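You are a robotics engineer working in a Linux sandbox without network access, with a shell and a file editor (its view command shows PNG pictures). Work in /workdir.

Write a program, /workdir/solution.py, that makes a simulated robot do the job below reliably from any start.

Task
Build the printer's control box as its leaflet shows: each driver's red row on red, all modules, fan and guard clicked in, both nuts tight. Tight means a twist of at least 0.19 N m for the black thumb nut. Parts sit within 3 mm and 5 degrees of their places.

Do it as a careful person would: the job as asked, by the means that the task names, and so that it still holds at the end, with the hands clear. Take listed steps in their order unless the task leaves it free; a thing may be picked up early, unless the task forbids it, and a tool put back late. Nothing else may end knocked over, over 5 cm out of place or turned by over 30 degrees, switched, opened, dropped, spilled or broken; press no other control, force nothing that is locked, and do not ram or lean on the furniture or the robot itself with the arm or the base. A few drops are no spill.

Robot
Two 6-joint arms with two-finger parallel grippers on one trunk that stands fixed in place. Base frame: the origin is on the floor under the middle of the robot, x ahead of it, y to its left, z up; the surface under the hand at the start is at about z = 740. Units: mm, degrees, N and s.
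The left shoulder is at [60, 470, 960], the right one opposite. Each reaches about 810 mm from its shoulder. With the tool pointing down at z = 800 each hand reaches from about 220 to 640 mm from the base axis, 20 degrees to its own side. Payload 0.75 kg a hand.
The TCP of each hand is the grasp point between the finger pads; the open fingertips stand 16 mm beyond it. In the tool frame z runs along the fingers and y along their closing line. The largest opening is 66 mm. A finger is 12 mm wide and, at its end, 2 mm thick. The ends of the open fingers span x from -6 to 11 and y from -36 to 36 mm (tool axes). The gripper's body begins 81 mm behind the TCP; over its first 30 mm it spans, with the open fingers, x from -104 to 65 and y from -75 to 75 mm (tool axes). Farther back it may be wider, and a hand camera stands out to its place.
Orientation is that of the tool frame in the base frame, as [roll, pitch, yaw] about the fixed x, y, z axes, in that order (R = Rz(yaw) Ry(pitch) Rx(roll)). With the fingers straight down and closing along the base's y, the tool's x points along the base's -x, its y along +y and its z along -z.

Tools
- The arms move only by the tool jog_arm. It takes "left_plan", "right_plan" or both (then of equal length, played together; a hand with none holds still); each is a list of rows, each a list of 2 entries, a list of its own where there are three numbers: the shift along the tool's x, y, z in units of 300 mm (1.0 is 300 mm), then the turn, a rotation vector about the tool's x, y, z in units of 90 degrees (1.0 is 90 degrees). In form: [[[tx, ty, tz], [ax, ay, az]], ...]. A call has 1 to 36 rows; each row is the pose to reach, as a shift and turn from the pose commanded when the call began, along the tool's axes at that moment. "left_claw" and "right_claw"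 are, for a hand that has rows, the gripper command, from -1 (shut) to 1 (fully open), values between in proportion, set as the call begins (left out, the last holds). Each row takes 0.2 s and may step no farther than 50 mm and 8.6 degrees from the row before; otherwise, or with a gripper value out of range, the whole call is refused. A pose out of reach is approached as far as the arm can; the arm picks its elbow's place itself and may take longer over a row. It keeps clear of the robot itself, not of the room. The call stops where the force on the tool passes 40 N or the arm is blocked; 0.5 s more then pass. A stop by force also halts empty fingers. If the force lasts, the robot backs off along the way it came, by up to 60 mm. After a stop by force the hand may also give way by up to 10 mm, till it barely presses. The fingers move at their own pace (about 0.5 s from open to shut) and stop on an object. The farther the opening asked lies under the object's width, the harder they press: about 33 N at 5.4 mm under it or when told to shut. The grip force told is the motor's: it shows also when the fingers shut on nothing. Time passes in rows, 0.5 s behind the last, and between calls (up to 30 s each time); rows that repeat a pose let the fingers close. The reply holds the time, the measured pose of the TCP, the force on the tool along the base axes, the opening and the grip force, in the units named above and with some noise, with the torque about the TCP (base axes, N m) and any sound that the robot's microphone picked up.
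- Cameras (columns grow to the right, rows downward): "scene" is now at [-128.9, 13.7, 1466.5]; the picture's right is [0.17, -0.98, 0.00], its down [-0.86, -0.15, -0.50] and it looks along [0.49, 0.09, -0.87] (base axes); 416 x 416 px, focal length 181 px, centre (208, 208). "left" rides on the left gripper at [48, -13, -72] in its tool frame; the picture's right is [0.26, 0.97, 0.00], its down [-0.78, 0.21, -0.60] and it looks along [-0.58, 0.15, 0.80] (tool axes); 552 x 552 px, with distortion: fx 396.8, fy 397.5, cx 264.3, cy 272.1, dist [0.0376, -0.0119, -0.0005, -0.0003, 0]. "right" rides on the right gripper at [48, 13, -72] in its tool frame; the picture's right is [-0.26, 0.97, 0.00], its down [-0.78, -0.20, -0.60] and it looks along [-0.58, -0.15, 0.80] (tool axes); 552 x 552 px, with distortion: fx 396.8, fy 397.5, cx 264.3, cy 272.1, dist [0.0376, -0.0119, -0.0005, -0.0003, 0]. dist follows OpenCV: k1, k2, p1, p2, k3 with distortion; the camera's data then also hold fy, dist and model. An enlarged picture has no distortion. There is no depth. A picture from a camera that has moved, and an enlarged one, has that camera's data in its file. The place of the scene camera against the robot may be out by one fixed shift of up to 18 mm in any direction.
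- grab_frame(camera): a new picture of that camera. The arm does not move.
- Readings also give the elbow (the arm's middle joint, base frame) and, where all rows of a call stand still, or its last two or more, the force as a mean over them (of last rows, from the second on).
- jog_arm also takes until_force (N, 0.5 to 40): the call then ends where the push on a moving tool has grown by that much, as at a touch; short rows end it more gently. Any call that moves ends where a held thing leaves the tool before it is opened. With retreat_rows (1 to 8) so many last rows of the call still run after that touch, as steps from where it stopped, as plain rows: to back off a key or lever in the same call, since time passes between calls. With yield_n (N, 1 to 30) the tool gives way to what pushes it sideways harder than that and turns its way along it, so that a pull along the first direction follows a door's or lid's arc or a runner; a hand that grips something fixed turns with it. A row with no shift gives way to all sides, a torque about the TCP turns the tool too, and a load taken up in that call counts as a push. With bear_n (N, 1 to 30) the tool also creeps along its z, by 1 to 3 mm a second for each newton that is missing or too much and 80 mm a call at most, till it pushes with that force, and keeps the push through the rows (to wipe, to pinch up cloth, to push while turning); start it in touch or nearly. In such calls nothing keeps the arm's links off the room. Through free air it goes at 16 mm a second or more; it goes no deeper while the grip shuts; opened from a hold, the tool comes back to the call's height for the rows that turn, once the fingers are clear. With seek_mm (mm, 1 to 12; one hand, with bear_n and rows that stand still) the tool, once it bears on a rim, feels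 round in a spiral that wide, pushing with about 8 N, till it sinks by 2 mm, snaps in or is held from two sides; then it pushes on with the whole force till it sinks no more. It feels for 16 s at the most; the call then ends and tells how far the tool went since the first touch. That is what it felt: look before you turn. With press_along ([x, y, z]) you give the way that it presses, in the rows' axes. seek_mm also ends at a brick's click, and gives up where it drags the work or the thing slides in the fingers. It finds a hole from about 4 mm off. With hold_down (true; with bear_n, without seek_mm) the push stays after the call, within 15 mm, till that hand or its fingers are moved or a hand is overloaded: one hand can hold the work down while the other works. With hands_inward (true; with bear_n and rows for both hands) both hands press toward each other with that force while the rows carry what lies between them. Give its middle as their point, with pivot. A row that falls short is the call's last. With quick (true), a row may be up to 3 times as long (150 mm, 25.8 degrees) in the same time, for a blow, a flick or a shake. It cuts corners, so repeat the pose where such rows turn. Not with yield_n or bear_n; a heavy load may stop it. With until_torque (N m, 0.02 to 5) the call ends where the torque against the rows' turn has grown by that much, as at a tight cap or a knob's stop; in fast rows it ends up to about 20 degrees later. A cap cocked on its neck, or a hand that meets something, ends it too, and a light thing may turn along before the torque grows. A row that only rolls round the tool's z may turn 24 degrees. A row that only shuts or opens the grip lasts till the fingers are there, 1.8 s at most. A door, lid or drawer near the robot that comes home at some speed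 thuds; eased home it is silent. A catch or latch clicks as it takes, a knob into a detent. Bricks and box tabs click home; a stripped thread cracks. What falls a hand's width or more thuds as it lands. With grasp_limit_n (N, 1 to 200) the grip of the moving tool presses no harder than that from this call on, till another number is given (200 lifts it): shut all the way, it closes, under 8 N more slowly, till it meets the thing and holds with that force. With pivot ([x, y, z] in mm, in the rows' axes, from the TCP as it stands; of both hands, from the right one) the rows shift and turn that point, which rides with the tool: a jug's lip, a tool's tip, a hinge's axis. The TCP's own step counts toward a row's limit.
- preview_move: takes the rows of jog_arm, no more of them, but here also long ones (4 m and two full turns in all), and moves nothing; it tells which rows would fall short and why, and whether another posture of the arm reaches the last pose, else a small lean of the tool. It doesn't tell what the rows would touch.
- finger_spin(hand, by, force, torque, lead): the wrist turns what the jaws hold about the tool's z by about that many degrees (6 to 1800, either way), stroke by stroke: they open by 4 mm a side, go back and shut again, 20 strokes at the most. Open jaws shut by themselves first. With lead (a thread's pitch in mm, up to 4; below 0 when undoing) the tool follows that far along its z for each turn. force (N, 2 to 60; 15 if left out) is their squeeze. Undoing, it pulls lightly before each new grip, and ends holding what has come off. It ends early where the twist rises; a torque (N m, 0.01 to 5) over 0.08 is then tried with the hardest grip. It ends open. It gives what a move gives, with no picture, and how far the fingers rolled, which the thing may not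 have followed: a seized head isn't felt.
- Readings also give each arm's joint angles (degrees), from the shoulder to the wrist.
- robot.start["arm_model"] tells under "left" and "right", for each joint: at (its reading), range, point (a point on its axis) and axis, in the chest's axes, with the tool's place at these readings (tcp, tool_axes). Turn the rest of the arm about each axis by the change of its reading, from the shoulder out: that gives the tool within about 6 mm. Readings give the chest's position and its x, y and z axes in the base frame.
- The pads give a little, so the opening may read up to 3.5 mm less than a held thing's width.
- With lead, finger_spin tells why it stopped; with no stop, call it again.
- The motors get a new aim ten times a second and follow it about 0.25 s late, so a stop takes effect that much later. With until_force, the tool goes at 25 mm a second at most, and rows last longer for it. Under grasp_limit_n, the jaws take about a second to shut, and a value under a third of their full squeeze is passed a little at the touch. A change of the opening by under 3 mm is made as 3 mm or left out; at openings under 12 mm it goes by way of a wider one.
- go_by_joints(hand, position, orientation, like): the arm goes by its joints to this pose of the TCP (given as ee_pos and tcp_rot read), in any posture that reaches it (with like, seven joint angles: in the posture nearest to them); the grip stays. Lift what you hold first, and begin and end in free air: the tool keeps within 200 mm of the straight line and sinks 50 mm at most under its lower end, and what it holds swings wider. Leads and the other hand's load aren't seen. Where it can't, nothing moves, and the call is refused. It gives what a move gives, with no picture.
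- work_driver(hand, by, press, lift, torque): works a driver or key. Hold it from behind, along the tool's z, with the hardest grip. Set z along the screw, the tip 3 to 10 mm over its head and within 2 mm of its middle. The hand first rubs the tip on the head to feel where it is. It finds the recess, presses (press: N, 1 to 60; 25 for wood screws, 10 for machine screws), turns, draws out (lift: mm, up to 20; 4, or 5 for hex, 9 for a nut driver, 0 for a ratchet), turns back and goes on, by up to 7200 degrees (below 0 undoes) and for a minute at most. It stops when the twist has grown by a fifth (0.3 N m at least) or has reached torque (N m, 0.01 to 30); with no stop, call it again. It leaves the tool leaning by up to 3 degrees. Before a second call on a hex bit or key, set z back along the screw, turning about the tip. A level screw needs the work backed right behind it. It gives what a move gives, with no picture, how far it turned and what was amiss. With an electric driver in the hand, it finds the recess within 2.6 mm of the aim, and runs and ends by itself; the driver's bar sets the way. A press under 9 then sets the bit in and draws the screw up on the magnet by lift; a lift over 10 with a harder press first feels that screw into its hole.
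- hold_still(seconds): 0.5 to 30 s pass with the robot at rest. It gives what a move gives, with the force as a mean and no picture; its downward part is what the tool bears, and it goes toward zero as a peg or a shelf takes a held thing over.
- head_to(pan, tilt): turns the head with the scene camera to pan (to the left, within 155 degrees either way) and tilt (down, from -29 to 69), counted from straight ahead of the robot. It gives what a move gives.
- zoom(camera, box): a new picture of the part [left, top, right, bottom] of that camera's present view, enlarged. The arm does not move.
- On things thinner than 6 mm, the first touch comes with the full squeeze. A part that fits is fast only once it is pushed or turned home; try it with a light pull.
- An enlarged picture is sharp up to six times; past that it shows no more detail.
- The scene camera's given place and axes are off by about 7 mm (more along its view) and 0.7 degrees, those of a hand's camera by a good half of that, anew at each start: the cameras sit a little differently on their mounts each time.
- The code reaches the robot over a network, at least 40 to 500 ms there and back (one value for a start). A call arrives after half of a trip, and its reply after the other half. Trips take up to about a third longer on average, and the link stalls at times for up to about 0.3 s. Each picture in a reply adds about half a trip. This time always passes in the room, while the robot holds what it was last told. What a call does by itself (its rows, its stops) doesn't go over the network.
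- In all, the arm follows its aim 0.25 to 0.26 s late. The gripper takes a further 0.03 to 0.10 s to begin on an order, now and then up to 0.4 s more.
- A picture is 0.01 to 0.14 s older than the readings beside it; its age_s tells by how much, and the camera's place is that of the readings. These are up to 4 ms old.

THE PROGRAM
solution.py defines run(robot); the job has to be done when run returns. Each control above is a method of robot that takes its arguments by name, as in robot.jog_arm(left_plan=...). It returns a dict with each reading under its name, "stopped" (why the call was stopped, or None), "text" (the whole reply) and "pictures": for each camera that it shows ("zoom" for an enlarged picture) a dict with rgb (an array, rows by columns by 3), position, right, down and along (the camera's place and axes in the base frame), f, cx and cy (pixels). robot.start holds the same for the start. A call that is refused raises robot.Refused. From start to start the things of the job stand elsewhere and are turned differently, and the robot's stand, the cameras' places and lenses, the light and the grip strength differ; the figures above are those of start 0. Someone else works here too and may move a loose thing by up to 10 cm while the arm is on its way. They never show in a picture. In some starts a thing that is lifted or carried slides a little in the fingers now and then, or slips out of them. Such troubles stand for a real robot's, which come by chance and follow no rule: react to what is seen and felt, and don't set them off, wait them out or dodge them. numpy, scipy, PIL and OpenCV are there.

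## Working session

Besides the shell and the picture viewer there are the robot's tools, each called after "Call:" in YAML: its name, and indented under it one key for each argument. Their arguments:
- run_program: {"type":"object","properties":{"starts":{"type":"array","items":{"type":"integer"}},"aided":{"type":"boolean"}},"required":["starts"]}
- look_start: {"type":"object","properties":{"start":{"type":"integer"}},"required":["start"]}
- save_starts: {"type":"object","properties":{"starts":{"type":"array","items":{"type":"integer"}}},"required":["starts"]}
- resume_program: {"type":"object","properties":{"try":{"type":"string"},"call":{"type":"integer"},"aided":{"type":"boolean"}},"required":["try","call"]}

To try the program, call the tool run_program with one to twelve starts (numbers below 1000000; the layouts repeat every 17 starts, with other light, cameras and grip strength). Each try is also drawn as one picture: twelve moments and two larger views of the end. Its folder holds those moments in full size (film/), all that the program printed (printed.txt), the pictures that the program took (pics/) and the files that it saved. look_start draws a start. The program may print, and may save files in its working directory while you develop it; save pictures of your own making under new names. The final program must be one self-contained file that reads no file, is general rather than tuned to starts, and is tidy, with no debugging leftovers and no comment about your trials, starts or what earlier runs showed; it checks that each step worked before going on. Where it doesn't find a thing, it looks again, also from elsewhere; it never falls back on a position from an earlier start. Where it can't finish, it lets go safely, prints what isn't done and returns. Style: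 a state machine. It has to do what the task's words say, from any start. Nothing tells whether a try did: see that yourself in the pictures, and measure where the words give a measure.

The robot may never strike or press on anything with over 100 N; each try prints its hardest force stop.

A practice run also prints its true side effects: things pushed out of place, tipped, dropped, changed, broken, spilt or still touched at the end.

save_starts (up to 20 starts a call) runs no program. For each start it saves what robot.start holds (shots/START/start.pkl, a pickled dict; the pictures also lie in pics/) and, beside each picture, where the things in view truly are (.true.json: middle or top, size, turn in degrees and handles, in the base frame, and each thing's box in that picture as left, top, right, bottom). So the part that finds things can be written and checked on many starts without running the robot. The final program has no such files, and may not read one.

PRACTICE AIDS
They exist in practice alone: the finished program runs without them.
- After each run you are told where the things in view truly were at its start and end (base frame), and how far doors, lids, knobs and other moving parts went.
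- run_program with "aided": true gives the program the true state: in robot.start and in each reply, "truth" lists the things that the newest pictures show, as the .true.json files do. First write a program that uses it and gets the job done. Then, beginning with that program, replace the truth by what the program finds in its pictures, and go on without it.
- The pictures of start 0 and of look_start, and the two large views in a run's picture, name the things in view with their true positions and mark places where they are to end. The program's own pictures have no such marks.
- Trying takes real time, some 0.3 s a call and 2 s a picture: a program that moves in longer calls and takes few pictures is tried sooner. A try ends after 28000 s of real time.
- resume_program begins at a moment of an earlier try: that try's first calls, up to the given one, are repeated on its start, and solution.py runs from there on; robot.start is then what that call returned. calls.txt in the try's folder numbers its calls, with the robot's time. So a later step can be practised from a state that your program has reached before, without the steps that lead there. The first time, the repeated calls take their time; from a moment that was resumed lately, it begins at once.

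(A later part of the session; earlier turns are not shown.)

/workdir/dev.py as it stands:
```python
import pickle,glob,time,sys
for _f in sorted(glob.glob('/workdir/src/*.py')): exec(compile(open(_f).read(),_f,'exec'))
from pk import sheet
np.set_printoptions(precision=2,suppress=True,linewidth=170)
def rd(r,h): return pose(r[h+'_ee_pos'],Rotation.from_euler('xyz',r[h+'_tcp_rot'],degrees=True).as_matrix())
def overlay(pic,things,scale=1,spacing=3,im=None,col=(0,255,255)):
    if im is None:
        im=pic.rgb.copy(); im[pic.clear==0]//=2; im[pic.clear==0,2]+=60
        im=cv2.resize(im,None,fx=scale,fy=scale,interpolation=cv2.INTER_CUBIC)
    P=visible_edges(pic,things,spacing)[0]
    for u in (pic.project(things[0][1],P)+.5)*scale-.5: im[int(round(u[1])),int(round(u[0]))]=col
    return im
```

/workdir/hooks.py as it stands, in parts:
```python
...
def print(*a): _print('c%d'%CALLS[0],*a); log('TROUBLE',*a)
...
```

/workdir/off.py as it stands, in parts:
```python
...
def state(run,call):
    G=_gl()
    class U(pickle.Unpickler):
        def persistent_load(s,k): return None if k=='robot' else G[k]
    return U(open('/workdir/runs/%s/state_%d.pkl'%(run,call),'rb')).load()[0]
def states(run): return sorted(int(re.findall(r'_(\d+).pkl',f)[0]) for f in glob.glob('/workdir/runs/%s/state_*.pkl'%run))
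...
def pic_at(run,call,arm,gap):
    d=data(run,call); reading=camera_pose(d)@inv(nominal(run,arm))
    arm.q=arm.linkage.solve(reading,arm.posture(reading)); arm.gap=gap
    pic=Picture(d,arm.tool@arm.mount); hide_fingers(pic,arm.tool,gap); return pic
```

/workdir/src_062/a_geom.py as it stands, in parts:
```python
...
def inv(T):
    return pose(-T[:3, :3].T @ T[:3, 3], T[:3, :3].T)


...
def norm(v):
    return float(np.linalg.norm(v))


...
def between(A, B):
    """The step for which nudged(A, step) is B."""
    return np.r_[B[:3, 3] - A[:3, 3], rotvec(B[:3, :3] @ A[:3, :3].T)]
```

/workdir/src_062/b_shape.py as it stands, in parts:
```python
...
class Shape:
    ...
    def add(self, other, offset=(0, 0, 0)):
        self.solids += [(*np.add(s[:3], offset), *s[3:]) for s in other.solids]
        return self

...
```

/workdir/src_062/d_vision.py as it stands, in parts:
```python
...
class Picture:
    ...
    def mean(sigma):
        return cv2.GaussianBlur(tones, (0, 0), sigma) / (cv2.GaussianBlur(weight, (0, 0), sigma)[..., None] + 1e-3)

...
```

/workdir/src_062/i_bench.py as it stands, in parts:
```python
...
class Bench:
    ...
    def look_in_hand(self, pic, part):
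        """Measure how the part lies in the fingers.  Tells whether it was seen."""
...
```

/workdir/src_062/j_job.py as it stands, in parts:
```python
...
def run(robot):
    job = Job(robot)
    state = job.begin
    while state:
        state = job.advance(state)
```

View /workdir/pics/m.png

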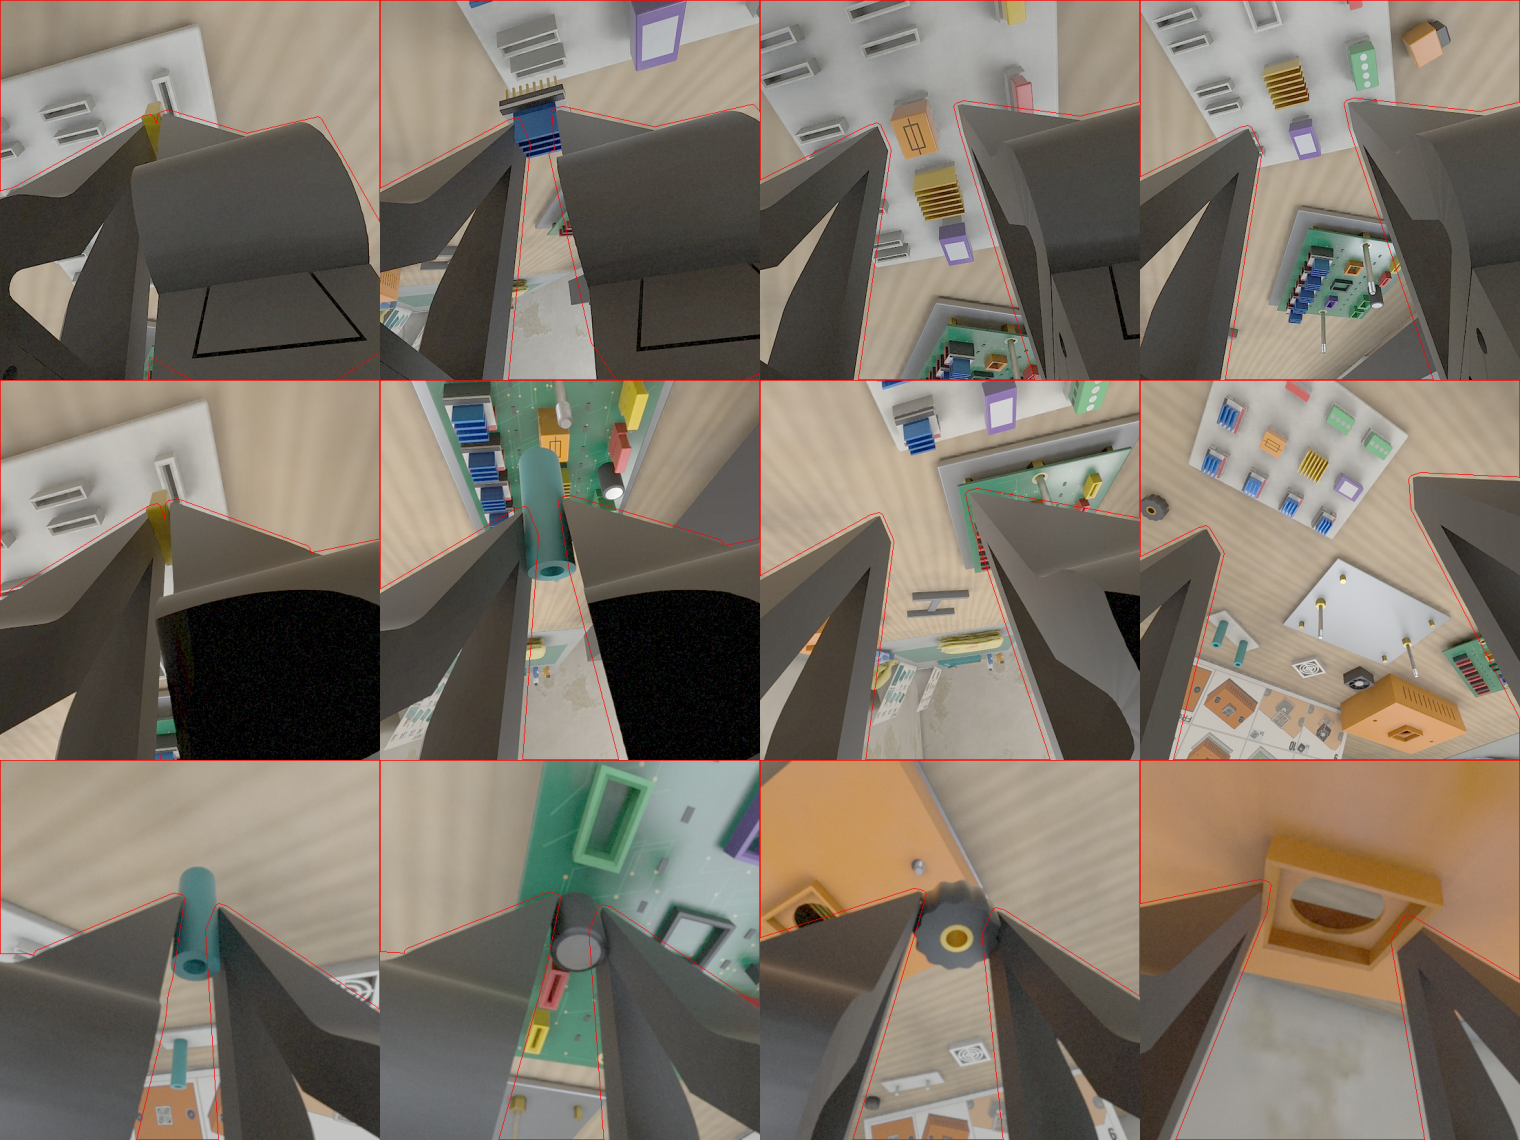

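```bash
cd /workdir; nproc; cat > f4.py <<'E'
from off import *
import collections,multiprocessing as mp
def one(run):
    out=[]; done=set()
    zooms=[int(l.split()[0]) for l in open('runs/%s/calls.txt'%run) if l.strip().endswith('zoom')]
    for c in states(run):
        j=state(run,c)
        if j._next!='offer' or (j.part.name,j.place is j.part.place) in done or j.part.base is not j.arm or '113' in run and c>478: continue
        done.add((j.part.name,j.place is j.part.place))
        p,a=j.part,j.arm; old=p.local.copy(); g=a.gap
        cs=[z for z in zooms if c-2<=z<=c+2]
        p.gripped=p.local=inv(j.grip); p.likeness=.52; sh=[]
        for z in cs:
            pic=pic_at(run,z,a,g); ok=j.look_in_hand(pic,p); sh.append(p.likeness if ok else 0)
        out.append((run[-3:],c,p.name,sh,between(inv(j.grip),p.local),between(old,p.local)))
    return out
if __name__=='__main__':
    R=sum(mp.Pool(4).map(one,[r for r in sorted(os.listdir('runs')) if r.startswith('062')]),[])
    G=collections.defaultdict(list)
    for r in R: G[r[2].split()[-1] if 'driver' not in r[2] else 'driver'].append(r)
    for k,v in G.items():
        D=np.array([r[4] for r in v]); print(k,len(v),'share',np.sort([min(r[3]) for r in v])[[0,1,len(v)//2]],'mean',D.mean(0),'sd',D.std(0))
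    for r in R:
        if min(r[3])<.36 or norm(r[5]/(1.5,1,1.5,3,3,3))>1: print(r[:3],np.array(r[3]),r[4],'vs old',r[5])
E
time python f4.py
```

```text
2
board 12 share [0.47 0.47 0.52] mean [-0.01  0.04  0.4   0.   -0.14  0.27] sd [0.77 0.05 0.75 0.33 0.23 0.57]
driver 60 share [0.69 0.7  0.77] mean [ 0.24  0.02 -0.23 -0.04  0.13  0.14] sd [0.5  0.06 0.64 0.12 0.32 0.26]
relay 12 share [0.46 0.46 0.56] mean [ 0.64  0.19 -0.72  0.19 -0.54  0.17] sd [0.54 0.09 0.54 0.37 0.51 0.33]
sink 12 share [0.74 0.77 0.84] mean [ 0.19 -0.06  0.52  0.07 -0.3   0.03] sd [0.27 0.06 1.5  0.09 0.2  0.11]
module 12 share [0.6  0.61 0.63] mean [ 0.28  0.   -0.52 -0.31  0.78  0.26] sd [0.73 0.08 0.61 0.5  0.26 0.37]
fuse 23 share [0.47 0.52 0.63] mean [-0.1   0.04  0.08 -0.07 -0.4  -0.09] sd [0.5  0.1  0.37 0.09 0.5  0.24]
block 22 share [0.44 0.45 0.52] mean [-0.04  0.04  0.9   0.18 -0.19 -0.03] sd [0.7  0.13 1.09 0.42 0.58 0.2 ]
sleeve 29 share [0.39 0.52 0.66] mean [-0.61  0.09  0.1  -0.13 -0.19  0.08] sd [1.19 0.21 1.28 0.27 0.42 0.26]
hood 10 share [0.31 0.36 0.4 ] mean [ 0.39  0.14  0.32 -0.13 -0.01 -0.03] sd [1.06 0.13 0.2  0.1  0.37 0.23]
nut 38 share [0.48 0.49 0.59] mean [ 0.84 -0.04 -0.25  0.07  0.82 -0.02] sd [1.02 0.07 1.01 0.19 0.69 0.86]
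fan 10 share [0.5  0.53 0.69] mean [ 0.56  0.17  0.14 -0.2   0.39 -0.09] sd [0.93 0.07 1.12 0.23 0.25 0.22]
guard 15 share [0.57 0.6  0.65] mean [ 0.7   0.16  0.08 -0.09  0.49 -0.06] sd [0.44 0.03 0.21 0.15 0.26 0.16]
('108', 392, 'left terminal block') [0.65 0.59 0.48] [ 1.26  0.32  1.26 -0.11  0.35  0.34] vs old [ 1.62  0.35  1.07 -0.39  0.47  0.6 ]
('108', 549, 'hood') [0.31 0.34] [-0.07  0.37  0.22 -0.1   0.85  0.35] vs old [ 0.24 -0.17 -0.52  0.09  0.36 -0.02]
('110', 398, 'left terminal block') [0.62 0.54 0.55] [ 0.25 -0.15  3.85  0.66 -0.51 -0.02] vs old [-1.07 -0.82  3.54  0.94 -1.38 -0.57]
('110', 513, 'right sleeve') [0.93 0.64 0.72] [-2.28  0.11 -0.45 -0.11 -0.61 -0.03] vs old [ 0.84  0.84 -4.06 -0.41  0.57  0.07]
('111', 83, 'main board') [0.5  0.49] [-1.54  0.17  2.55 -0.88 -0.34  2.07] vs old [-1.54  0.16  2.06 -0.97 -0.48  2.05]
('112', 184, 'driver 3') [0.77 0.74 0.75] [ 1.02 -0.05 -0.86 -0.04  0.64  0.08] vs old [ 0.03  0.07 -3.61 -0.38  4.53  0.05]
('115', 271, 'heat sink') [0.91 0.77 0.8 ] [ 0.62 -0.05  5.07  0.19 -0.74  0.14] vs old [ 0.11 -0.06  2.26  0.26 -0.47  0.18]
('115', 383, 'left terminal block') [0.63 0.49 0.52] [-0.86  0.02  0.29  0.36 -0.44 -0.19] vs old [-0.99 -0.24  0.58  0.47 -2.39 -0.63]
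('116', 489, 'right sleeve') [0.9  0.58 0.65] [ 0.03  0.43  1.95 -0.6  -0.37  0.7 ] vs old [ 0.5   0.63 -3.2  -0.15  0.59  0.39]
('116', 571, 'left nut') [0.55 0.66] [ 3.95 -0.12  2.85  0.27  2.17 -4.46] vs old [ 0.14 -0.03 -0.19 -0.12  0.37 -4.96]
real	2m58.899s
user	5m49.050s
sys	0m3.821s
```

```bash
cd /workdir; wc -l src/*.py; ls; cat B
```

```text
   89 src/a_geom.py
  118 src/b_shape.py
  148 src/c_models.py
  268 src/d_vision.py
   75 src/e_fingers.py
  303 src/f_arm.py
   65 src/g_survey.py
   88 src/h_things.py
  295 src/i_bench.py
  417 src/j_job.py
 1866 total
B
L
S
dev.py
f1.py
f2.py
f3.py
f4.py
fing.pkl
fit0.pkl
found.pkl
hooks.py
k1.py
k2.py
k3.py
k4.py
k5.py
k6.py
k7.py
k9.py
lib0.py
m1.py
m2.py
m3.py
m4.py
m5.py
meas.py
mont.py
n1.py
n2.py
n3.py
nomod.txt
off.py
old_i_job.py
ortho.py
p1.txt
par.json
pics
pk.py
pl.py
plot.py
pmodels.py
runs
s1.py
s2.py
shots
solution.py
src
src_054
src_060
src_062
st.py
start0
sub.py
t1.py
t2.py
t3.py
t4.py
t5.py
t6.py
t7.py
t8.py
t9.py
tab.py
vs.py
x1.py
x2.py
x3.py
x4.py
x5.py
x5_base.py
x6.py
x7.py
x8.py
x9.py
#!/bin/bash
# B RUN CALL [extra python]  -> resume build ; B -> fresh build
cd /workdir
if [ -z "$1" ] || [ "$1" = "-" ]; then (cat src/*.py hooks.py; echo "$2"; echo "def run(robot):
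    job=JOB[0]=Job(Counting(robot)); drive(job,job.begin,globals().get('UNTIL'))") > solution.py
else (cat src/*.py hooks.py; echo "RESUME=('$( [ -d runs/$1 ] && echo $1 || basename $(ls -d runs/$1*|tail -1))',$2)"; echo "$3"; cat x9.py) > solution.py; fi
python -c "import solution" && rm -f log.txt
```

```bash
cd /workdir; cat src/j_job.py
```

```text
# ---------------------------------------------------------------- the job: each state returns the next one

STROKE, TIGHT = 150.0, 0.36


class Job(Bench):

    def __init__(self, robot):
        super().__init__(robot)
        self.part, self.arm, self.place = self.board, self.left, None
        self.visits, self.searches = collections.Counter(), collections.Counter()
        self.blind, self.quitting = False, False

    def advance(self, state):
        """Run one state, and give the next."""
        self.visits[self.part, state] += 1
        try:
            if self.visits[self.part, state] > 24 and not self.quitting:
                raise Hopeless(f'the {self.part.name} has had too many tries')
            return state()
        except (Trouble, self.robot.Refused) as trouble:
            print(f'{self.part.name}: {trouble}')
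            if self.quitting:
                return self.report if state == self.finish else self.finish
            return self.begin if state == self.begin else self.recover
        except Hopeless as reason:
            print(f'Giving up: {reason}.')
            return self.finish if self.quitting else self.give_up

    def begin(self):
        for arm in self.arms:
            arm.go_home()
        self.robot.head_to(pan=0, tilt=48)
        self.survey([self.hood, self.holder, self.plate, self.board, self.strip, self.fan, self.guard, *self.nuts])
        self.calibrate()
        return self.choose

    def choose(self):
        """Take up the leaflet's next part, and settle how to handle it."""
        if self.quitting or self.guard.fitted:
            return self.finish
        part = self.part = next(part for part in self.parts if not part.fitted)
        self.level()
        way = self.plan(part, part.place, 0 if part in self.nuts else 45 if part in self.modules else 30)
        if way is NO_WAY and part not in self.modules:
            way = self.plan_stage(part)
        if way is NO_WAY and part.base is None:
            way = self.plan_fetch(part)
        if way is NO_WAY:
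            raise Hopeless(f'the {part.name} is out of reach')
        _, self.arm, self.grip, self.place, self.turn = way
        self.misses, self.failures, self.blind, self.arm.clicked = 0, 0, False, False
        self.park(self.right if self.arm is self.left else self.left)
        return self.preview if part in self.wide and self.place is part.place else self.approach

    def preview(self):
        """Measure the seat of a wide part now, since the part will hide it."""
        arm = self.arm
        seat = self.part.place.pose
        self.travel(arm, arm.vantage(raised(seat @ spin(self.turn) @ self.grip, 30), seat[:3, 3]), claw=66)
        self.missing = self.plate
        return self.approach if self.look(arm.picture(), self.plate, 10) else self.search

    def approach(self):
        """Bring the open fingers over the part."""
        arm, part = self.arm, self.part
        sight = self.missing = part if part.base in (None, self.rest) else part.base
        depth, planned, guessed = part.top - part.floor, part.pose, not part.root.measured
        self.travel(arm, arm.vantage(raised(part.pose @ self.grip, depth), part.pose[:3, 3]), claw=part.opening if self.place else 66)
        if not self.look(arm.picture(), sight, 20):
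            return self.search
        if norm(between(planned, part.pose)[:2]) > 12 or guessed and arm.spare(part.pose @ self.grip) < 10:
            return self.choose
        arm.hover(raised(part.pose @ self.grip, depth - 8))
        if not self.look(arm.picture(), sight, 3):
            return self.search
        return self.grasp if self.place else self.fetch

    def close_on(self):
        """Come down round the part, and shut the fingers."""
        arm, part = self.arm, self.part
        target, depth = part.pose @ self.grip, part.top - part.floor
        for height, side in ((depth + 3, 9), (depth / 2, 4), (0, 0)):
            arm.slide(arm.miss(raised(arm.slant(target, side), height - side), TIP))
        arm.rest(claw=0)

    def fetch(self):
        """Drag a part nearer that lies too far off for a good grip."""
        arm, part = self.arm, self.part
        self.close_on()
        if arm.gap > part.width / 2:
            pull = shift(*45 * unit((arm.shoulder - part.pose[:3, 3]) * (1, 1, 0)))
            arm.move(raised(pull @ arm.tool, 2), pace=6, free=False)
            part.found_at(pull @ part.pose)
            arm.rest()
        arm.claw(66)
        arm.move(raised(arm.tool, 45), pace=12)
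        return self.search

    def search(self):
        """Look again for what is not where it was: with the head camera, or with the hands' if that has not helped."""
        thing = self.missing
        for arm in self.arms:
            self.park(arm)
        self.searches[thing] += 1
        if not (self.searches[thing] % 3 and self.survey([thing]) or self.hunt(thing, thing.pose[:3, 3])):
            raise Hopeless(f'the {thing.name} is nowhere to be seen')
        return self.retake if self.part.turned else self.carry if self.part.base is self.arm else self.choose

    def holding(self):
        """Whether the fingers are shut on a part that is free to be carried."""
        return self.part.base is self.arm and self.arm.gap > 2.5 and not self.part.turned

    def clear_seat(self):
        """Lift the held part off whatever it was being put on."""
        near = self.place and norm(self.proud()[:2]) < 15
        self.arm.rest()
        self.arm.move(raised(self.arm.tool, max(self.place.entry - self.proud()[2], 0) + 18 if near else 20), pace=8)

    def recover(self):
        """Get clear after a trouble, and find out whether the part is still in the fingers."""
        arm, part = self.arm, self.part
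        arm.rest()
        if self.holding():
            self.clear_seat()
            return self.carry if self.look_in_hand(arm.picture(), part) else self.set_down
        arm.claw(part.opening)
        arm.move(raised(arm.tool, 45), pace=12)
        if part.turned:
            return self.regrip
        return self.refind if part.base is arm else self.choose

    def set_down(self):
        """Put the held part down by feel, however it lies in the fingers."""
        way = NO_WAY if self.part in self.wide else self.plan_rest(self.part)
        self.place, self.turn = (self.part.source, 0) if way is NO_WAY else (way.place, way.turn)
        self.failures, self.blind = 0, True
        return self.carry

    def refind(self):
        """Look for a part that has left the fingers."""
        part = self.part
        if not self.hunt(part.leave_at(part.pose), part.pose[:3, 3]):
            raise Hopeless(f'the {part.name} is lost')
        off = inv(part.place.pose) @ part.pose
        if part.turned and norm(off[:2, 3]) < 4 and tilt_of(off) < 10:
            return self.regrip
        part.turned = 0.0
        if norm(off[:3, 3]) < 2.5 and tilt_of(off) < 5 and (part in (*self.sleeves, self.hood) or self.arm.clicked):
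            part.put(part.place.home, part.place.seat).fitted = True
        return self.choose

    def grasp(self):
        arm, part = self.arm, self.part
        self.close_on()
        if abs(arm.gap + 1 - part.width) > 3:
            raise Trouble('the fingers did not close on it')
        held = inv(arm.tool) @ part.pose
        part.source = Place(self.holder, part.local, part.place.entry) if part.base is self.holder else Place(None, part.pose)
        part.put(arm, shift(y=-apply(held, (*part.centre, part.floor))[1]) @ held)
        part.gripped, part.likeness = part.local, 0.52
        arm.move(raised(arm.tool, 25), pace=8)
        self.check()
        return self.carry

    def target(self):
        """The tool's pose that has the held part just over where it first meets its seat.  Each failure tries another spot."""
        aside = rot((0, 0, 137.5 * self.failures)) @ (1.1 * np.sqrt(max(self.failures - 1, 0)), 0, self.place.entry - 0.3)
        return self.place.pose @ shift(*aside) @ spin(self.turn) @ inv(self.part.local)

    def point(self):
        """Where the held part meets its seat, in the tool frame."""
        return apply(self.part.local, (0, 0, -self.place.entry * (self.part in self.modules)))

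    def proud(self):
        """How far the part is from its seat, in the seat's axes."""
        return (inv(self.place.pose) @ self.part.pose)[:3, 3]

    def aside(self):
        """How far the part is beside the spot that it was aimed at."""
        return norm(self.arm.miss(self.target(), self.point())[:2])

    def askew(self):
        return tilt_of(inv(self.place.pose) @ self.part.pose)

    def awkward(self):
        """Whether the part has shifted so far in the fingers that it needs a new grip."""
        arm, part = self.arm, self.part
        tool, shifted = raised(self.target(), -self.place.entry), tilt_of(self.grip @ part.local)
        return self.place is part.place and (arm.spare(tool) < -6 or arm.bend(tool) < 2 or shifted > (7 if part in self.wide else 25))

    def check(self):
        """Measure how the part lies in the fingers.  Gives the picture."""
        pic = self.arm.picture()
        if not (self.look_in_hand(pic, self.part) or self.blind):
            raise Trouble('it is not seen in the fingers')
        return pic

    def see_seat(self, pic, doubt):
        """Measure the seat, unless the part hides it.  Tells whether all is well."""
        home = self.place.home
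        self.missing = self.plate if self.part in self.sleeves else self.hood if home is self.fan else home
        return self.part in self.wide or home is None or self.look(pic, self.missing, doubt)

    def carry(self):
        if self.awkward():
            return self.put_back
        if self.place.home is None or self.part in self.wide:
            self.travel(self.arm, self.arm.slant(self.target(), 60))
            return self.offer
        seat, home = self.place.pose[:3, 3], self.place.home.pose[:3, 3]
        self.travel(self.arm, self.arm.vantage(self.target(), seat, (seat + home) / 2))
        return self.offer if self.see_seat(self.check(), 10) else self.search

    def put_back(self):
        """Take the part back to where it came from, for a new grip."""
        if self.part in self.sleeves:
            return self.set_down
        self.place, self.turn, self.failures = self.part.source, 0, 0
        return self.carry

    def offer(self):
        """Line the part up over its seat."""
        arm, part = self.arm, self.part
        arm.hover(self.target(), self.place.entry)
        pic = self.check()
        if apply(inv(arm.tool), self.place.pose[:3, 3])[0] < 35 and not self.see_seat(pic, 2):
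            return self.carry
        miss = arm.close_in(self.target(), self.point(), self.place.entry)
        if not self.place.entry:
            return self.lower
        if part in self.nuts:
            return self.screw
        if miss > (1.3 if part in self.snaps else 1.0) + 0.1 * self.misses:
            self.misses += 1
            return self.back_off
        return self.press if part in self.snaps and self.place is part.place else self.enter

    def retry(self):
        self.failures, self.misses = self.failures + 1, 0
        if self.failures > 10:
            raise Hopeless(f'the {self.part.name} does not go in')
        return self.back_off

    def back_off(self):
        self.clear_seat()
        return self.put_back if self.awkward() else self.offer

    def enter(self):
        """Stir the part under a slowly growing push till its holes drop over the studs."""
        wide, entry = self.part in self.wide, self.place.entry
        for _ in range(2):
            self.arm.wiggle(3.5, self.point(), 1.1, 1.0 if wide else 0.4, 30, 26)
            if self.proud()[2] < entry - 2.5:
                self.look_in_hand(self.arm.picture(), self.part)
                seen = inv(self.place.pose) @ self.part.pose
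                if seen[2, 3] + wide * STUD_X * abs(seen[2, 0]) < entry - 3.5 and self.aside() < 3.5:
                    return self.lower
            if self.askew() > 2.5 or self.aside() > 3.5:
                break
        return self.retry

    def lower(self):
        arm, part = self.arm, self.part
        while self.proud()[2] > 2.5:
            before = self.proud()[2]
            arm.slide(-min(before - 0.5, 14) * UP, 4)
            if before - self.proud()[2] < 0.5 and arm.force[2] > 9:
                if not self.place.entry:
                    break
                return self.retry
        if self.place.entry:
            self.look_in_hand(arm.picture(), part)
            if self.aside() > 5 or self.askew() > 6:
                return self.retry
        if self.place is self.board.place:
            return self.pull
        arm.slide(-2.5 * UP)
        return self.release

    def press(self):
        """Stir the part into its socket, under a growing push, till it snaps home."""
        arm = self.arm
        arm.clicked = False
        arm.slide(-1.5 * UP)
        for force in (8, 12, 16, 20, 24, 28):
            arm.wiggle(force, self.point(), 1.2, 0.6)
            if arm.clicked:
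                return self.release
            if self.aside() > 2.6:
                break
        return self.retry

    def pull(self):
        """Pull the plate, by the board on its studs, to where both hands reach all of it."""
        arm = self.arm
        self.plate.found_at(self.board.pose @ inv(self.place.seat))
        arm.move(shift(*(self.site() - self.plate.pose)[:2, 3]) @ arm.tool, pace=10, free=False)
        self.plate.found_at(self.board.pose @ inv(self.place.seat))
        return self.release

    def screw(self):
        """Stir the nut over the tip of its stud, start it on the thread, and try it with a light pull."""
        arm = self.arm
        arm.slide(-1.0 * UP)
        arm.wiggle(4, self.point(), 1.4, 0.4, 30)
        start = arm.wound
        arm.roll(STROKE - start, 10, 0.5 * PITCH, until_torque=0.12)
        before = self.proud()[2]
        arm.move(raised(arm.tool, 7), pace=4, free=False)
        if self.proud()[2] > before + 4.3:
            return self.retry
        self.part.turned = max(arm.wound - start, 1)
        return self.regrip

    def spin_down(self):
        """Turn the nut as far as the wrist goes, and tighten it once it meets the roof."""
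        arm, nut = self.arm, self.part
        start = arm.wound - nut.turned
        if not arm.roll(STROKE - arm.wound, 10, (STROKE - arm.wound) / 250, until_torque=0.12):
            for _ in range(8):
                arm.roll(2, 1.1)
                if arm.twist > TIGHT and arm.wound - start > 3.5 * 360:
                    return self.release
                if arm.twist > 1.5 * TIGHT:
                    raise Trouble('it binds on its thread')
        nut.turned = arm.wound - start
        if nut.turned > 10 * 360:
            raise Hopeless(f'the {nut.name} does not get tight')
        return self.spin_down if arm.wound < STROKE - 30 else self.regrip

    def regrip(self):
        """Let go of the nut, and turn the wrist back."""
        arm, nut = self.arm, self.part
        arm.rest()
        arm.claw(52)
        nut.put(self.hood, raised(self.place.seat, max(THREAD - PITCH * nut.turned / 360, 0)))
        arm.roll(-STROKE - arm.wound, 22)
        self.misses = 0
        return self.retake

    def retake(self):
        """Take the nut again, with its middle on the wrist's axis."""
        arm, nut = self.arm, self.part
        grip = raised(nut.grip(arm.bearing(nut.pose[:3, 3]) + STROKE - yaw_of(nut.pose), 0), 2.5)
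        if norm(arm.miss(self.place.pose @ grip, TIP)) > 70:
            self.travel(arm, raised(self.place.pose @ grip, 60), claw=52)
        arm.hover(self.place.pose @ grip)
        pic, self.missing = arm.picture(), self.hood
        placed = self.look(pic, self.hood, 4) or self.look(pic, self.hood, 20)
        T, share = locate(pic, [(nut.shape, nut.pose)] + self.scenery(nut), 4, (2, 2, 1, 0.5, 0.5, 0.1))
        off = between(nut.pose, T)[:2]
        if share < ENOUGH or norm(off) > 3:
            return self.refind if placed else self.search
        if arm.close_in(shift(*off) @ self.place.pose @ grip, TIP) > 1.4 + 0.3 * self.misses:
            self.misses += 1
            return self.retake
        arm.rest(claw=0, lean=0.7)
        if abs(arm.gap + 1 - nut.width) > 3:
            raise Trouble('the fingers did not close on it')
        nut.put(arm, inv(arm.tool) @ T)
        return self.spin_down

    def release(self):
        """Let go, and see that the part sits where it should."""
        arm, part, place = self.arm, self.part, self.place
        clicked = arm.clicked
        arm.rest(lean=1.0 * clicked)
        if clicked and not arm.clicked:
            return self.press
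        arm.claw(part.opening)
        if place is not part.place:
            if place.home:
                part.put(place.home, place.seat)
            else:
                left = part.pose
                part.leave_at(place.pose, part.play).put(None, left).measured = True
            arm.move(raised(arm.tool, 45), pace=12)
            return self.choose
        part.put(place.home, place.seat)
        arm.move(raised(arm.tool, 30), arm.vantage(raised(arm.tool, -20), part.pose[:3, 3]), pace=15)
        pic = arm.picture()
        self.look(pic, part if part in self.wide else place.home, 25 if part is self.board else 6)
        T, share = locate(pic, [(part.shape, part.pose)] + self.scenery(part), 2, (0.5, 0.5, 3, 1, 1, 1))
        if share < 0.6 * ENOUGH:
            return self.refind
        part.fitted = arm.clicked == clicked and (inv(part.pose) @ T)[2, 3] < 3
        return self.choose

    def give_up(self):
        self.quitting = True
        if not self.holding():
            return self.finish
        self.clear_seat()
        return self.set_down

    def finish(self):
        """Open the hands and take them away."""
        for arm in self.arms:
            if arm.gap < self.part.opening - 3:
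                arm.rest()
                arm.claw(self.part.opening)
            self.park(arm)
        return self.report

    def report(self):
        left = [part.name for part in self.parts if not part.fitted]
        print('Not done: ' + ', '.join(left) + '.' if left else 'The control box is built.')


def run(robot):
    job = Job(robot)
    state = job.begin
    while state:
        state = job.advance(state)
```

```bash
cd /workdir; cat src/i_bench.py
```

```text
# ---------------------------------------------------------------- the bench: what is where, and how to get there

CRUISE, SITE_X = TABLE + 110.0, 290.0
ENOUGH = 0.35  # the share of a thing's edges that a picture has to show
SQUARE, ROUND = range(0, 360, 90), range(0, 360, 15)
# A way to handle a part: its cost, the arm, the tool's pose on the part, the place to take it to and its turn there.
Way = collections.namedtuple('Way', 'cost arm grip place turn')
NO_WAY = Way(np.inf, None, None, None, 0)


class Bench:

    def __init__(self, robot):
        self.robot = robot
        self.left, self.right = self.arms = [Arm(robot, 'left'), Arm(robot, 'right')]
        self.plate, self.holder = Thing('base plate', plate_shape()), Thing('module holder', holder_shape())
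        self.strip, self.rest = Thing('sleeve strip', strip_shape(), 90), Thing('board rest', rest_shape())
        self.board = Part('main board', board_shape()).put(self.rest, shift(z=REST_TOP + BOARD_THICKNESS))
        self.board.hold_by(3, 22, 15.9, (0, 180), CAPACITOR).belongs(self.plate, (0, 0, BOARD_TOP), STUD_TOP - BOARD_TOP + BOARD_THICKNESS)
        self.modules = [Part(m.name, m.shape, 180).put(self.holder, shift(*m.in_holder))
                        .hold_by(m.floor, m.shape.corners()[..., 2].max(), m.width, (0, 180))
                        .belongs(self.board, m.on_board, min(m.socket[2] - 1, 7)) for m in MODULES]
        self.sleeves = [Part(f'{name} sleeve', SLEEVE, 0).put(self.strip, shift(26 * side, 0, STRIP_TOP))
                        .hold_by(20, SLEEVE_LENGTH, 13.5, ROUND)
                        .belongs(self.board, (STUD_X * side, 0, 0), STUD_TOP - BOARD_TOP, ROUND)
                        for name, side in (('left', -1), ('right', 1))]
        self.hood = Part('hood', hood_shape()).hold_by(HOOD_ROOF + 1, COLLAR_TOP, 45.4, SQUARE)
        self.hood.belongs(self.plate, (0, 0, HOOD_FOOT), STUD_TOP - BOARD_TOP - SLEEVE_LENGTH)
        self.nuts = [Part(f'{name} nut', NUT, 0).hold_by(3, NUT_HEIGHT, 25.4, ROUND, tip=TIP * UP)
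                     .belongs(self.hood, (STUD_X * side, 0, HOOD_ROOF), THREAD + 2, ROUND)
                     for name, side in (('left', -1), ('right', 1))]
        self.fan = Part('fan', fan_shape()).hold_by(12.5, FAN_HEIGHT, 40, SQUARE)
        self.fan.belongs(self.hood, (0, 0, HOOD_ROOF), COLLAR_TOP - HOOD_ROOF, SQUARE)
        self.guard = Part('fan guard', guard_shape()).hold_by(1.5, GUARD_HEIGHT, 45, SQUARE)
        self.guard.belongs(self.fan, (0, 0, FAN_HEIGHT - 7), 7, SQUARE)
        self.parts = [self.board, *self.modules, *self.sleeves, self.hood, *self.nuts, self.fan, self.guard]
        self.wide, self.snaps = (self.board, self.hood), (*self.modules, self.fan, self.guard)
        self.things = [Thing('stand', stand_shape()).leave_at(shift(z=TABLE)), self.holder, self.plate, self.rest, self.strip, *self.parts]
        self.drift = np.eye(4)

    # ---- what is where

    def whole(self, thing, without=None):
        """The shape of a thing with all that it carries."""
        shape = Shape(thing.shape.variants).add(thing.shape)
        for other in self.things:
            if other.base is thing and other is not without:
                shape.add(self.whole(other, without), other.local[:3, 3])
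        return shape

    def scenery(self, without=None):
        """The shape and pose of each stack, leaving out one thing with all that it carries."""
        return [(self.whole(thing, without), thing.pose) for thing in self.things
                if thing.root is thing and thing is not without and thing.local is not None]

    def level(self):
        """Take everything to stand squarely, whatever the last pictures made of it."""
        for thing in self.things:
            if thing.base is None:
                thing.local = thing.levelled()

    def look(self, pic, thing, doubt):
        """Measure a thing that lies within doubt mm of where it is thought to be.  Tells whether it was seen."""
        spread = (doubt, doubt, *thing.root.play * np.array([1.5, 0.5, 0.5]), max(1, doubt / 4))
        T, share = locate(pic, [(self.whole(thing), thing.levelled())] + self.scenery(thing), doubt, spread)
        if share > ENOUGH:
            thing.found_at(T)
            thing.root.measured = True
        return share > ENOUGH

    def look_in_hand(self, pic, part):
        """Measure how the part lies in the fingers.  Tells whether it was seen."""
        tool = part.base.tool
        others = [(shape, inv(tool) @ T) for shape, T in self.scenery(part)]
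        pic = pic.within(tool)
        T, share = locate(pic, [(part.shape, part.gripped)] + others, 2, (1.0, 0.5, 0.8, 0.7, 1.5, 1))
        if share < max(0.36, 0.85 * part.likeness):
            for doubt in (3, 8):
                slid, likeness = locate(pic, [(part.shape, part.local)] + others, doubt, (4, 0.7, 4, 2, 8, 4))
                if likeness > share + 0.06 and norm(part.drift(slid) / (9, 3, 9)) < 1:
                    T, share = slid, likeness
        if share < max(0.25, 0.5 * part.likeness):
            return False
        part.local, part.likeness = T, share
        if norm(between(part.gripped, T) / (1.5, 1.5, 1.5, 2, 2, 2)) > 1:
            part.gripped = T
        return True

    def overview(self):
        data = self.robot.grab_frame(camera='scene')['pictures']['scene']
        whole = Picture(data, camera_pose(data))
        pics = []
        for x in (370, 640):
            for y in (370, 150, -50, -250):
                (u, v), = whole.project(np.eye(4), [(x, y, TABLE + 15)])
                half = 0.2 * whole.f
                box = [int(u - half), int(v - half), int(u + half), int(v + half)]
                data = self.robot.zoom(camera='scene', box=box)['pictures']['zoom']
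                pics.append(Picture(data, self.drift @ camera_pose(data)))
        return top_view(pics)

    def survey(self, things):
        """Find these things on the table with the head camera.  Tells whether all were seen."""
        view = self.overview()
        last = {thing: thing.levelled() for thing in things}
        for thing in things:
            thing.root.local, thing.root.measured = None, False
        merits = []
        for thing in things:
            for shape, T in self.scenery():
                for corners in shape.corners():
                    view.hide(T, corners, 1)
            starts = [flat(x, y, 0, yaw) @ shift(*-last[thing][:2, 3]) @ last[thing] for x, y in SPOTS for yaw in thing.yaws]
            T, merit = search(view, self.whole(thing), starts, 140)
            thing.found_at(T if merit > 0.3 else last[thing])
            merits.append(merit)
        return min(merits) > 0.3

    def ground(self, point, without):
        """The spot on which something would land that fell from over the point."""
        high = np.r_[point[:2], TABLE + 200]
        falls = [shape.cast(apply(inv(T), high), -T[2:3, :3])[0][0] for shape, T in self.scenery(without)]
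        return high - min(falls + [200]) * UP

    def view(self, point, turn, distance):
        """A picture of the point by the nearest free hand."""
        free = [arm for arm in self.arms if not any(part.base is arm for part in self.parts)]
        arm = min(free, key=lambda arm: norm(arm.shoulder - point))
        self.park(self.right if arm is self.left else self.left)
        poses = [arm.viewpoint(point, arm.bearing(point) + turn, tilt, distance) for tilt in range(0, 46, 5)]
        self.travel(arm, max(poses, key=lambda T: min(arm.spare(T), 25)), claw=66)
        return arm.picture()

    def hunt(self, thing, spot):
        """Find a thing with the hands' cameras: round the spot, and then all over the table.  Tells whether it was seen."""
        shape, last = self.whole(thing), thing.pose
        size = np.abs(shape.corners()[..., :2]).max()
        twins = [other for other in self.things if other is not thing and other.shape is thing.shape]
        for point in [spot[:2]] + sorted(SPOTS, key=lambda point: norm(point - spot[:2])):
            point = self.ground(point, thing)
            pic = self.view(point, 0, 240 + size)
            for twin in twins:
                pic.hide(twin.pose, twin.shape.corners().reshape(-1, 3), 2)
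            point[2] -= shape.corners()[..., 2].min()
            T, merit = search(pic, shape, [flat(*point, yaw_of(last) + yaw) for yaw in thing.yaws], 230, 8)
            if merit > 0.4:
                T, share = locate(self.view(T[:3, 3], 25, 170 + size), [(shape, T)], 12, (10, 10, 10, 5, 5, 5))
                if share > ENOUGH:
                    thing.leave_at(T, 4.0).measured = True
                    return True
        return False

    def calibrate(self):
        """Learn how the cameras sit on the hands, and where the hands truly are for their readings."""
        sightings = []
        rough = {thing: thing.pose for thing in (self.board, self.holder, self.plate)}
        for arm, own in ((self.left, self.board), (self.right, self.holder)):
            shots = []
            for gap in (43, 23, 66):
                arm.claw(gap)
                shots.append((arm.shot(), arm.gap))
            arm.mount, share = fit_mount(shots, MOUNTS[arm.name])
            views = ((own, 0, 0, 300), (own, -50, 0, 260), (own, 50, 10, 260), (own, 0, 30, 240), (own, -25, -10, 210),
                     (own, 70, 0, 220), (own, -70, 15, 280), (own, 25, 20, 200),
                     (self.plate, 0, 25, 300), (self.plate, 35, 10, 260), (self.plate, -35, 15, 240))
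            for k, (thing, turn, tilt, distance) in enumerate(views):
                point = thing.pose[:3, 3]
                arm.move(arm.viewpoint(point, arm.bearing(point) + turn, tilt, distance))
                doubt = 45 if sum(s[0] is arm for s in sightings) < 3 or k == 8 else 10
                T, share = locate(arm.picture(), [(self.whole(thing), thing.pose)], doubt, (30, 30, 30, 4, 4, 4))
                if share > 0.35:
                    sightings.append((arm, arm.q, thing, inv(arm.tool) @ T))
                if k in (0, 2, 7, 10):
                    for seen, T in calibrate(self.arms, sightings).items():
                        seen.found_at(T)
            self.park(arm)
        self.drift = shift(*np.mean([thing.pose[:2, 3] - T[:2, 3] for thing, T in rough.items()], axis=0))
        for thing in (self.hood, self.strip, self.fan, self.guard, *self.nuts):
            thing.found_at(self.drift @ thing.pose)

    # ---- moving about

    def travel(self, arm, *targets, claw=None):
        """Go to the first target at a height that clears everything, and on through the others."""
        hang = max([part.floor + 10 for part in self.parts if part.base is arm] + [0])
        ends = [raised(T, max(CRUISE + hang - apply(T, TIP)[2], 0)) for T in (arm.tool, targets[0])]
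        arm.move(*ends, *targets, claw=claw)
        if norm(arm.miss(targets[-1], TIP)) > 35:
            arm.move(raised(arm.tool, 60))
            arm.go_home()
            arm.move(ends[1], *targets)

    def park(self, arm):
        if norm(arm.miss(arm.home, TIP)) > 60:
            self.travel(arm, arm.home)

    def strain(self, arm, tool, hand, scenery, leeway=3.0):
        """How awkward a pose of the tool is, for the arm's reach and for the room round the hand."""
        spare, turn, bend = arm.spare(tool), abs(arm.swivel(tool)), arm.bend(tool)
        if spare < -leeway or turn > 125 or bend < 6:
            return np.inf
        points = apply(tool, hand)
        room = points[:, 2] - TABLE
        for shape, T in scenery:
            if shape.distance(apply(inv(T), [tool[:3, 3]]))[0] < 170:
                room = np.minimum(room, shape.distance(apply(inv(T), points)))
        needed = 1 + 0.05 * np.linalg.norm(hand - TIP, axis=1)
        tight = (needed / np.maximum(room, 0.01)).max()
        return np.inf if tight > 2 else 0.3 * max(30 - spare, 0) + 2 * max(4 - spare, 0) + 0.3 * max(30 - bend, 0) + 0.03 * turn + 10 * tight ** 2

    def plan(self, part, place, steepest):
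        """The cheapest way to take the part and set it down at the place."""
        best, scenery = NO_WAY, self.scenery(part)
        for arm in self.arms:
            hand = hand_points(arm.mount, part.opening)
            for tilt in range(0, steepest + 1, 3):
                if 0.3 * tilt > best.cost:
                    break
                there = {}
                for heading in part.headings:
                    grip = part.grip(heading, tilt)
                    here = self.strain(arm, part.pose @ grip, hand, scenery, part.leeway) + 0.3 * tilt
                    for turn in place.turns if here < best.cost else ():
                        key = (heading + turn) % 360
                        if key not in there:
                            there[key] = self.strain(arm, place.pose @ spin(turn) @ grip, hand, scenery)
                        if here + there[key] < best.cost:
                            best = Way(here + there[key], arm, grip, place, turn)
        return best

    def clear_spots(self, part):
        """Spots on the table with room for the part and the fingers, the nearest first."""
        points = np.array([(x, y, TABLE) for x in range(270, 660, 30) for y in range(-240, 360, 30)])
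        room = np.min([shape.distance(apply(inv(T), points)) for shape, T in self.scenery(part)], axis=0)
        return sorted(points[room > 45 + 1.4 * np.abs(part.shape.corners()[..., :2]).max()], key=lambda point: norm(point - part.pose[:3, 3]))

    def handy_spots(self, part):
        """Some clear spots from which the part can be taken on to its seat: a nut, by an upright hand."""
        def spare(arm, point):
            return arm.spare(pose(point, tool_axes(0)))

        def handy(points):
            return [point for point in points if norm(point - part.pose[:3, 3]) > 25
                    and max(spare(arm, point) for arm in arms) > (15 if part in self.nuts else -30)]

        seat = part.place.pose[:3, 3]
        arms = [arm for arm in self.arms if spare(arm, seat) > min(max(spare(other, seat) for other in self.arms) - 1, 15)]
        roof = apply(self.hood.pose, [(x, y, HOOD_ROOF) for x in (-48, 48) for y in (-42, 42)])
        return handy(self.clear_spots(part))[:12:2] + handy(roof) * (part in self.nuts)

    def plan_stage(self, part):
        """The cheapest way to set the part down where it can be gripped better."""
        places = [Place(None, flat(*point, -90), 0, ROUND) for point in self.handy_spots(part)]
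        return min([self.plan(part, place, 57) for place in places] + [NO_WAY], key=lambda way: way.cost)

    def plan_rest(self, part):
        """The cheapest way to set the held part down on the table."""
        arm, scenery = part.base, self.scenery(part)
        hand, grip = hand_points(arm.mount, 66)[::3], inv(part.gripped)
        ways = [Way(self.strain(arm, raised(flat(*point, turn) @ grip, 10), hand, scenery) + 0.1 * k, arm, grip, Place(None, flat(*point, 0)), turn)
                for k, point in enumerate(self.clear_spots(part)[::3]) for turn in range(0, 360, 30)]
        return min([NO_WAY] + ways, key=lambda way: way.cost)

    def plan_fetch(self, part):
        """The cheapest rough grip, askew or on its near half, by which a far part can be dragged nearer."""
        best, scenery = NO_WAY, self.scenery(part)
        for arm in self.arms:
            hand = hand_points(arm.mount, 66)
            for swerve, share, tilt in itertools.product(range(-40, 41, 5), (0, 0.1, 0.2, 0.3), range(24, 49, 3)):
                heading = arm.bearing(part.pose[:3, 3]) - yaw_of(part.pose) + swerve
                askew = np.abs(wrap(heading - np.array(part.headings))).min()
                grip = shift(*rot((0, 0, heading)) @ (-share * part.width, 0, 0)) @ part.grip(heading, tilt)
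                cost = self.strain(arm, part.pose @ grip, hand, scenery, part.leeway) + 0.3 * (tilt + askew) + share * (15 + 1.5 * askew)
                if cost < best.cost:
                    best = Way(cost, arm, grip, None, 0)
        return best

    def site(self):
        """Where the plate can be pulled to, nearly straight forward, so that both hands reach all of it."""
        start = self.plate.levelled()
        rim = lattice((-102, -74, 3), (102, 74, 3), 12)
        others = self.scenery(self.plate)

        def end(swerve):
            way = start[:3, :3] @ rot((0, 0, swerve)) @ (0, -1, 0)
            return shift(*way * (SITE_X - start[0, 3]) / way[0]) @ start

        def cost(swerve):
            steps = [nudged(start, between(start, end(swerve)) * share) @ spin(0.4 * swerve * share) for share in (0.2, 0.4, 0.6, 0.8, 1)]
            rooms = [min(shape.distance(apply(inv(there) @ T, rim)).min() for shape, there in others) for T in steps]
            return max(steps[-1][1, 3], 20) + 0.06 * swerve ** 2 + 2 * sum(max(18 - room, 0) ** 2 for room in rooms)

        return end(min(range(-15, 16, 3), key=cost))
```

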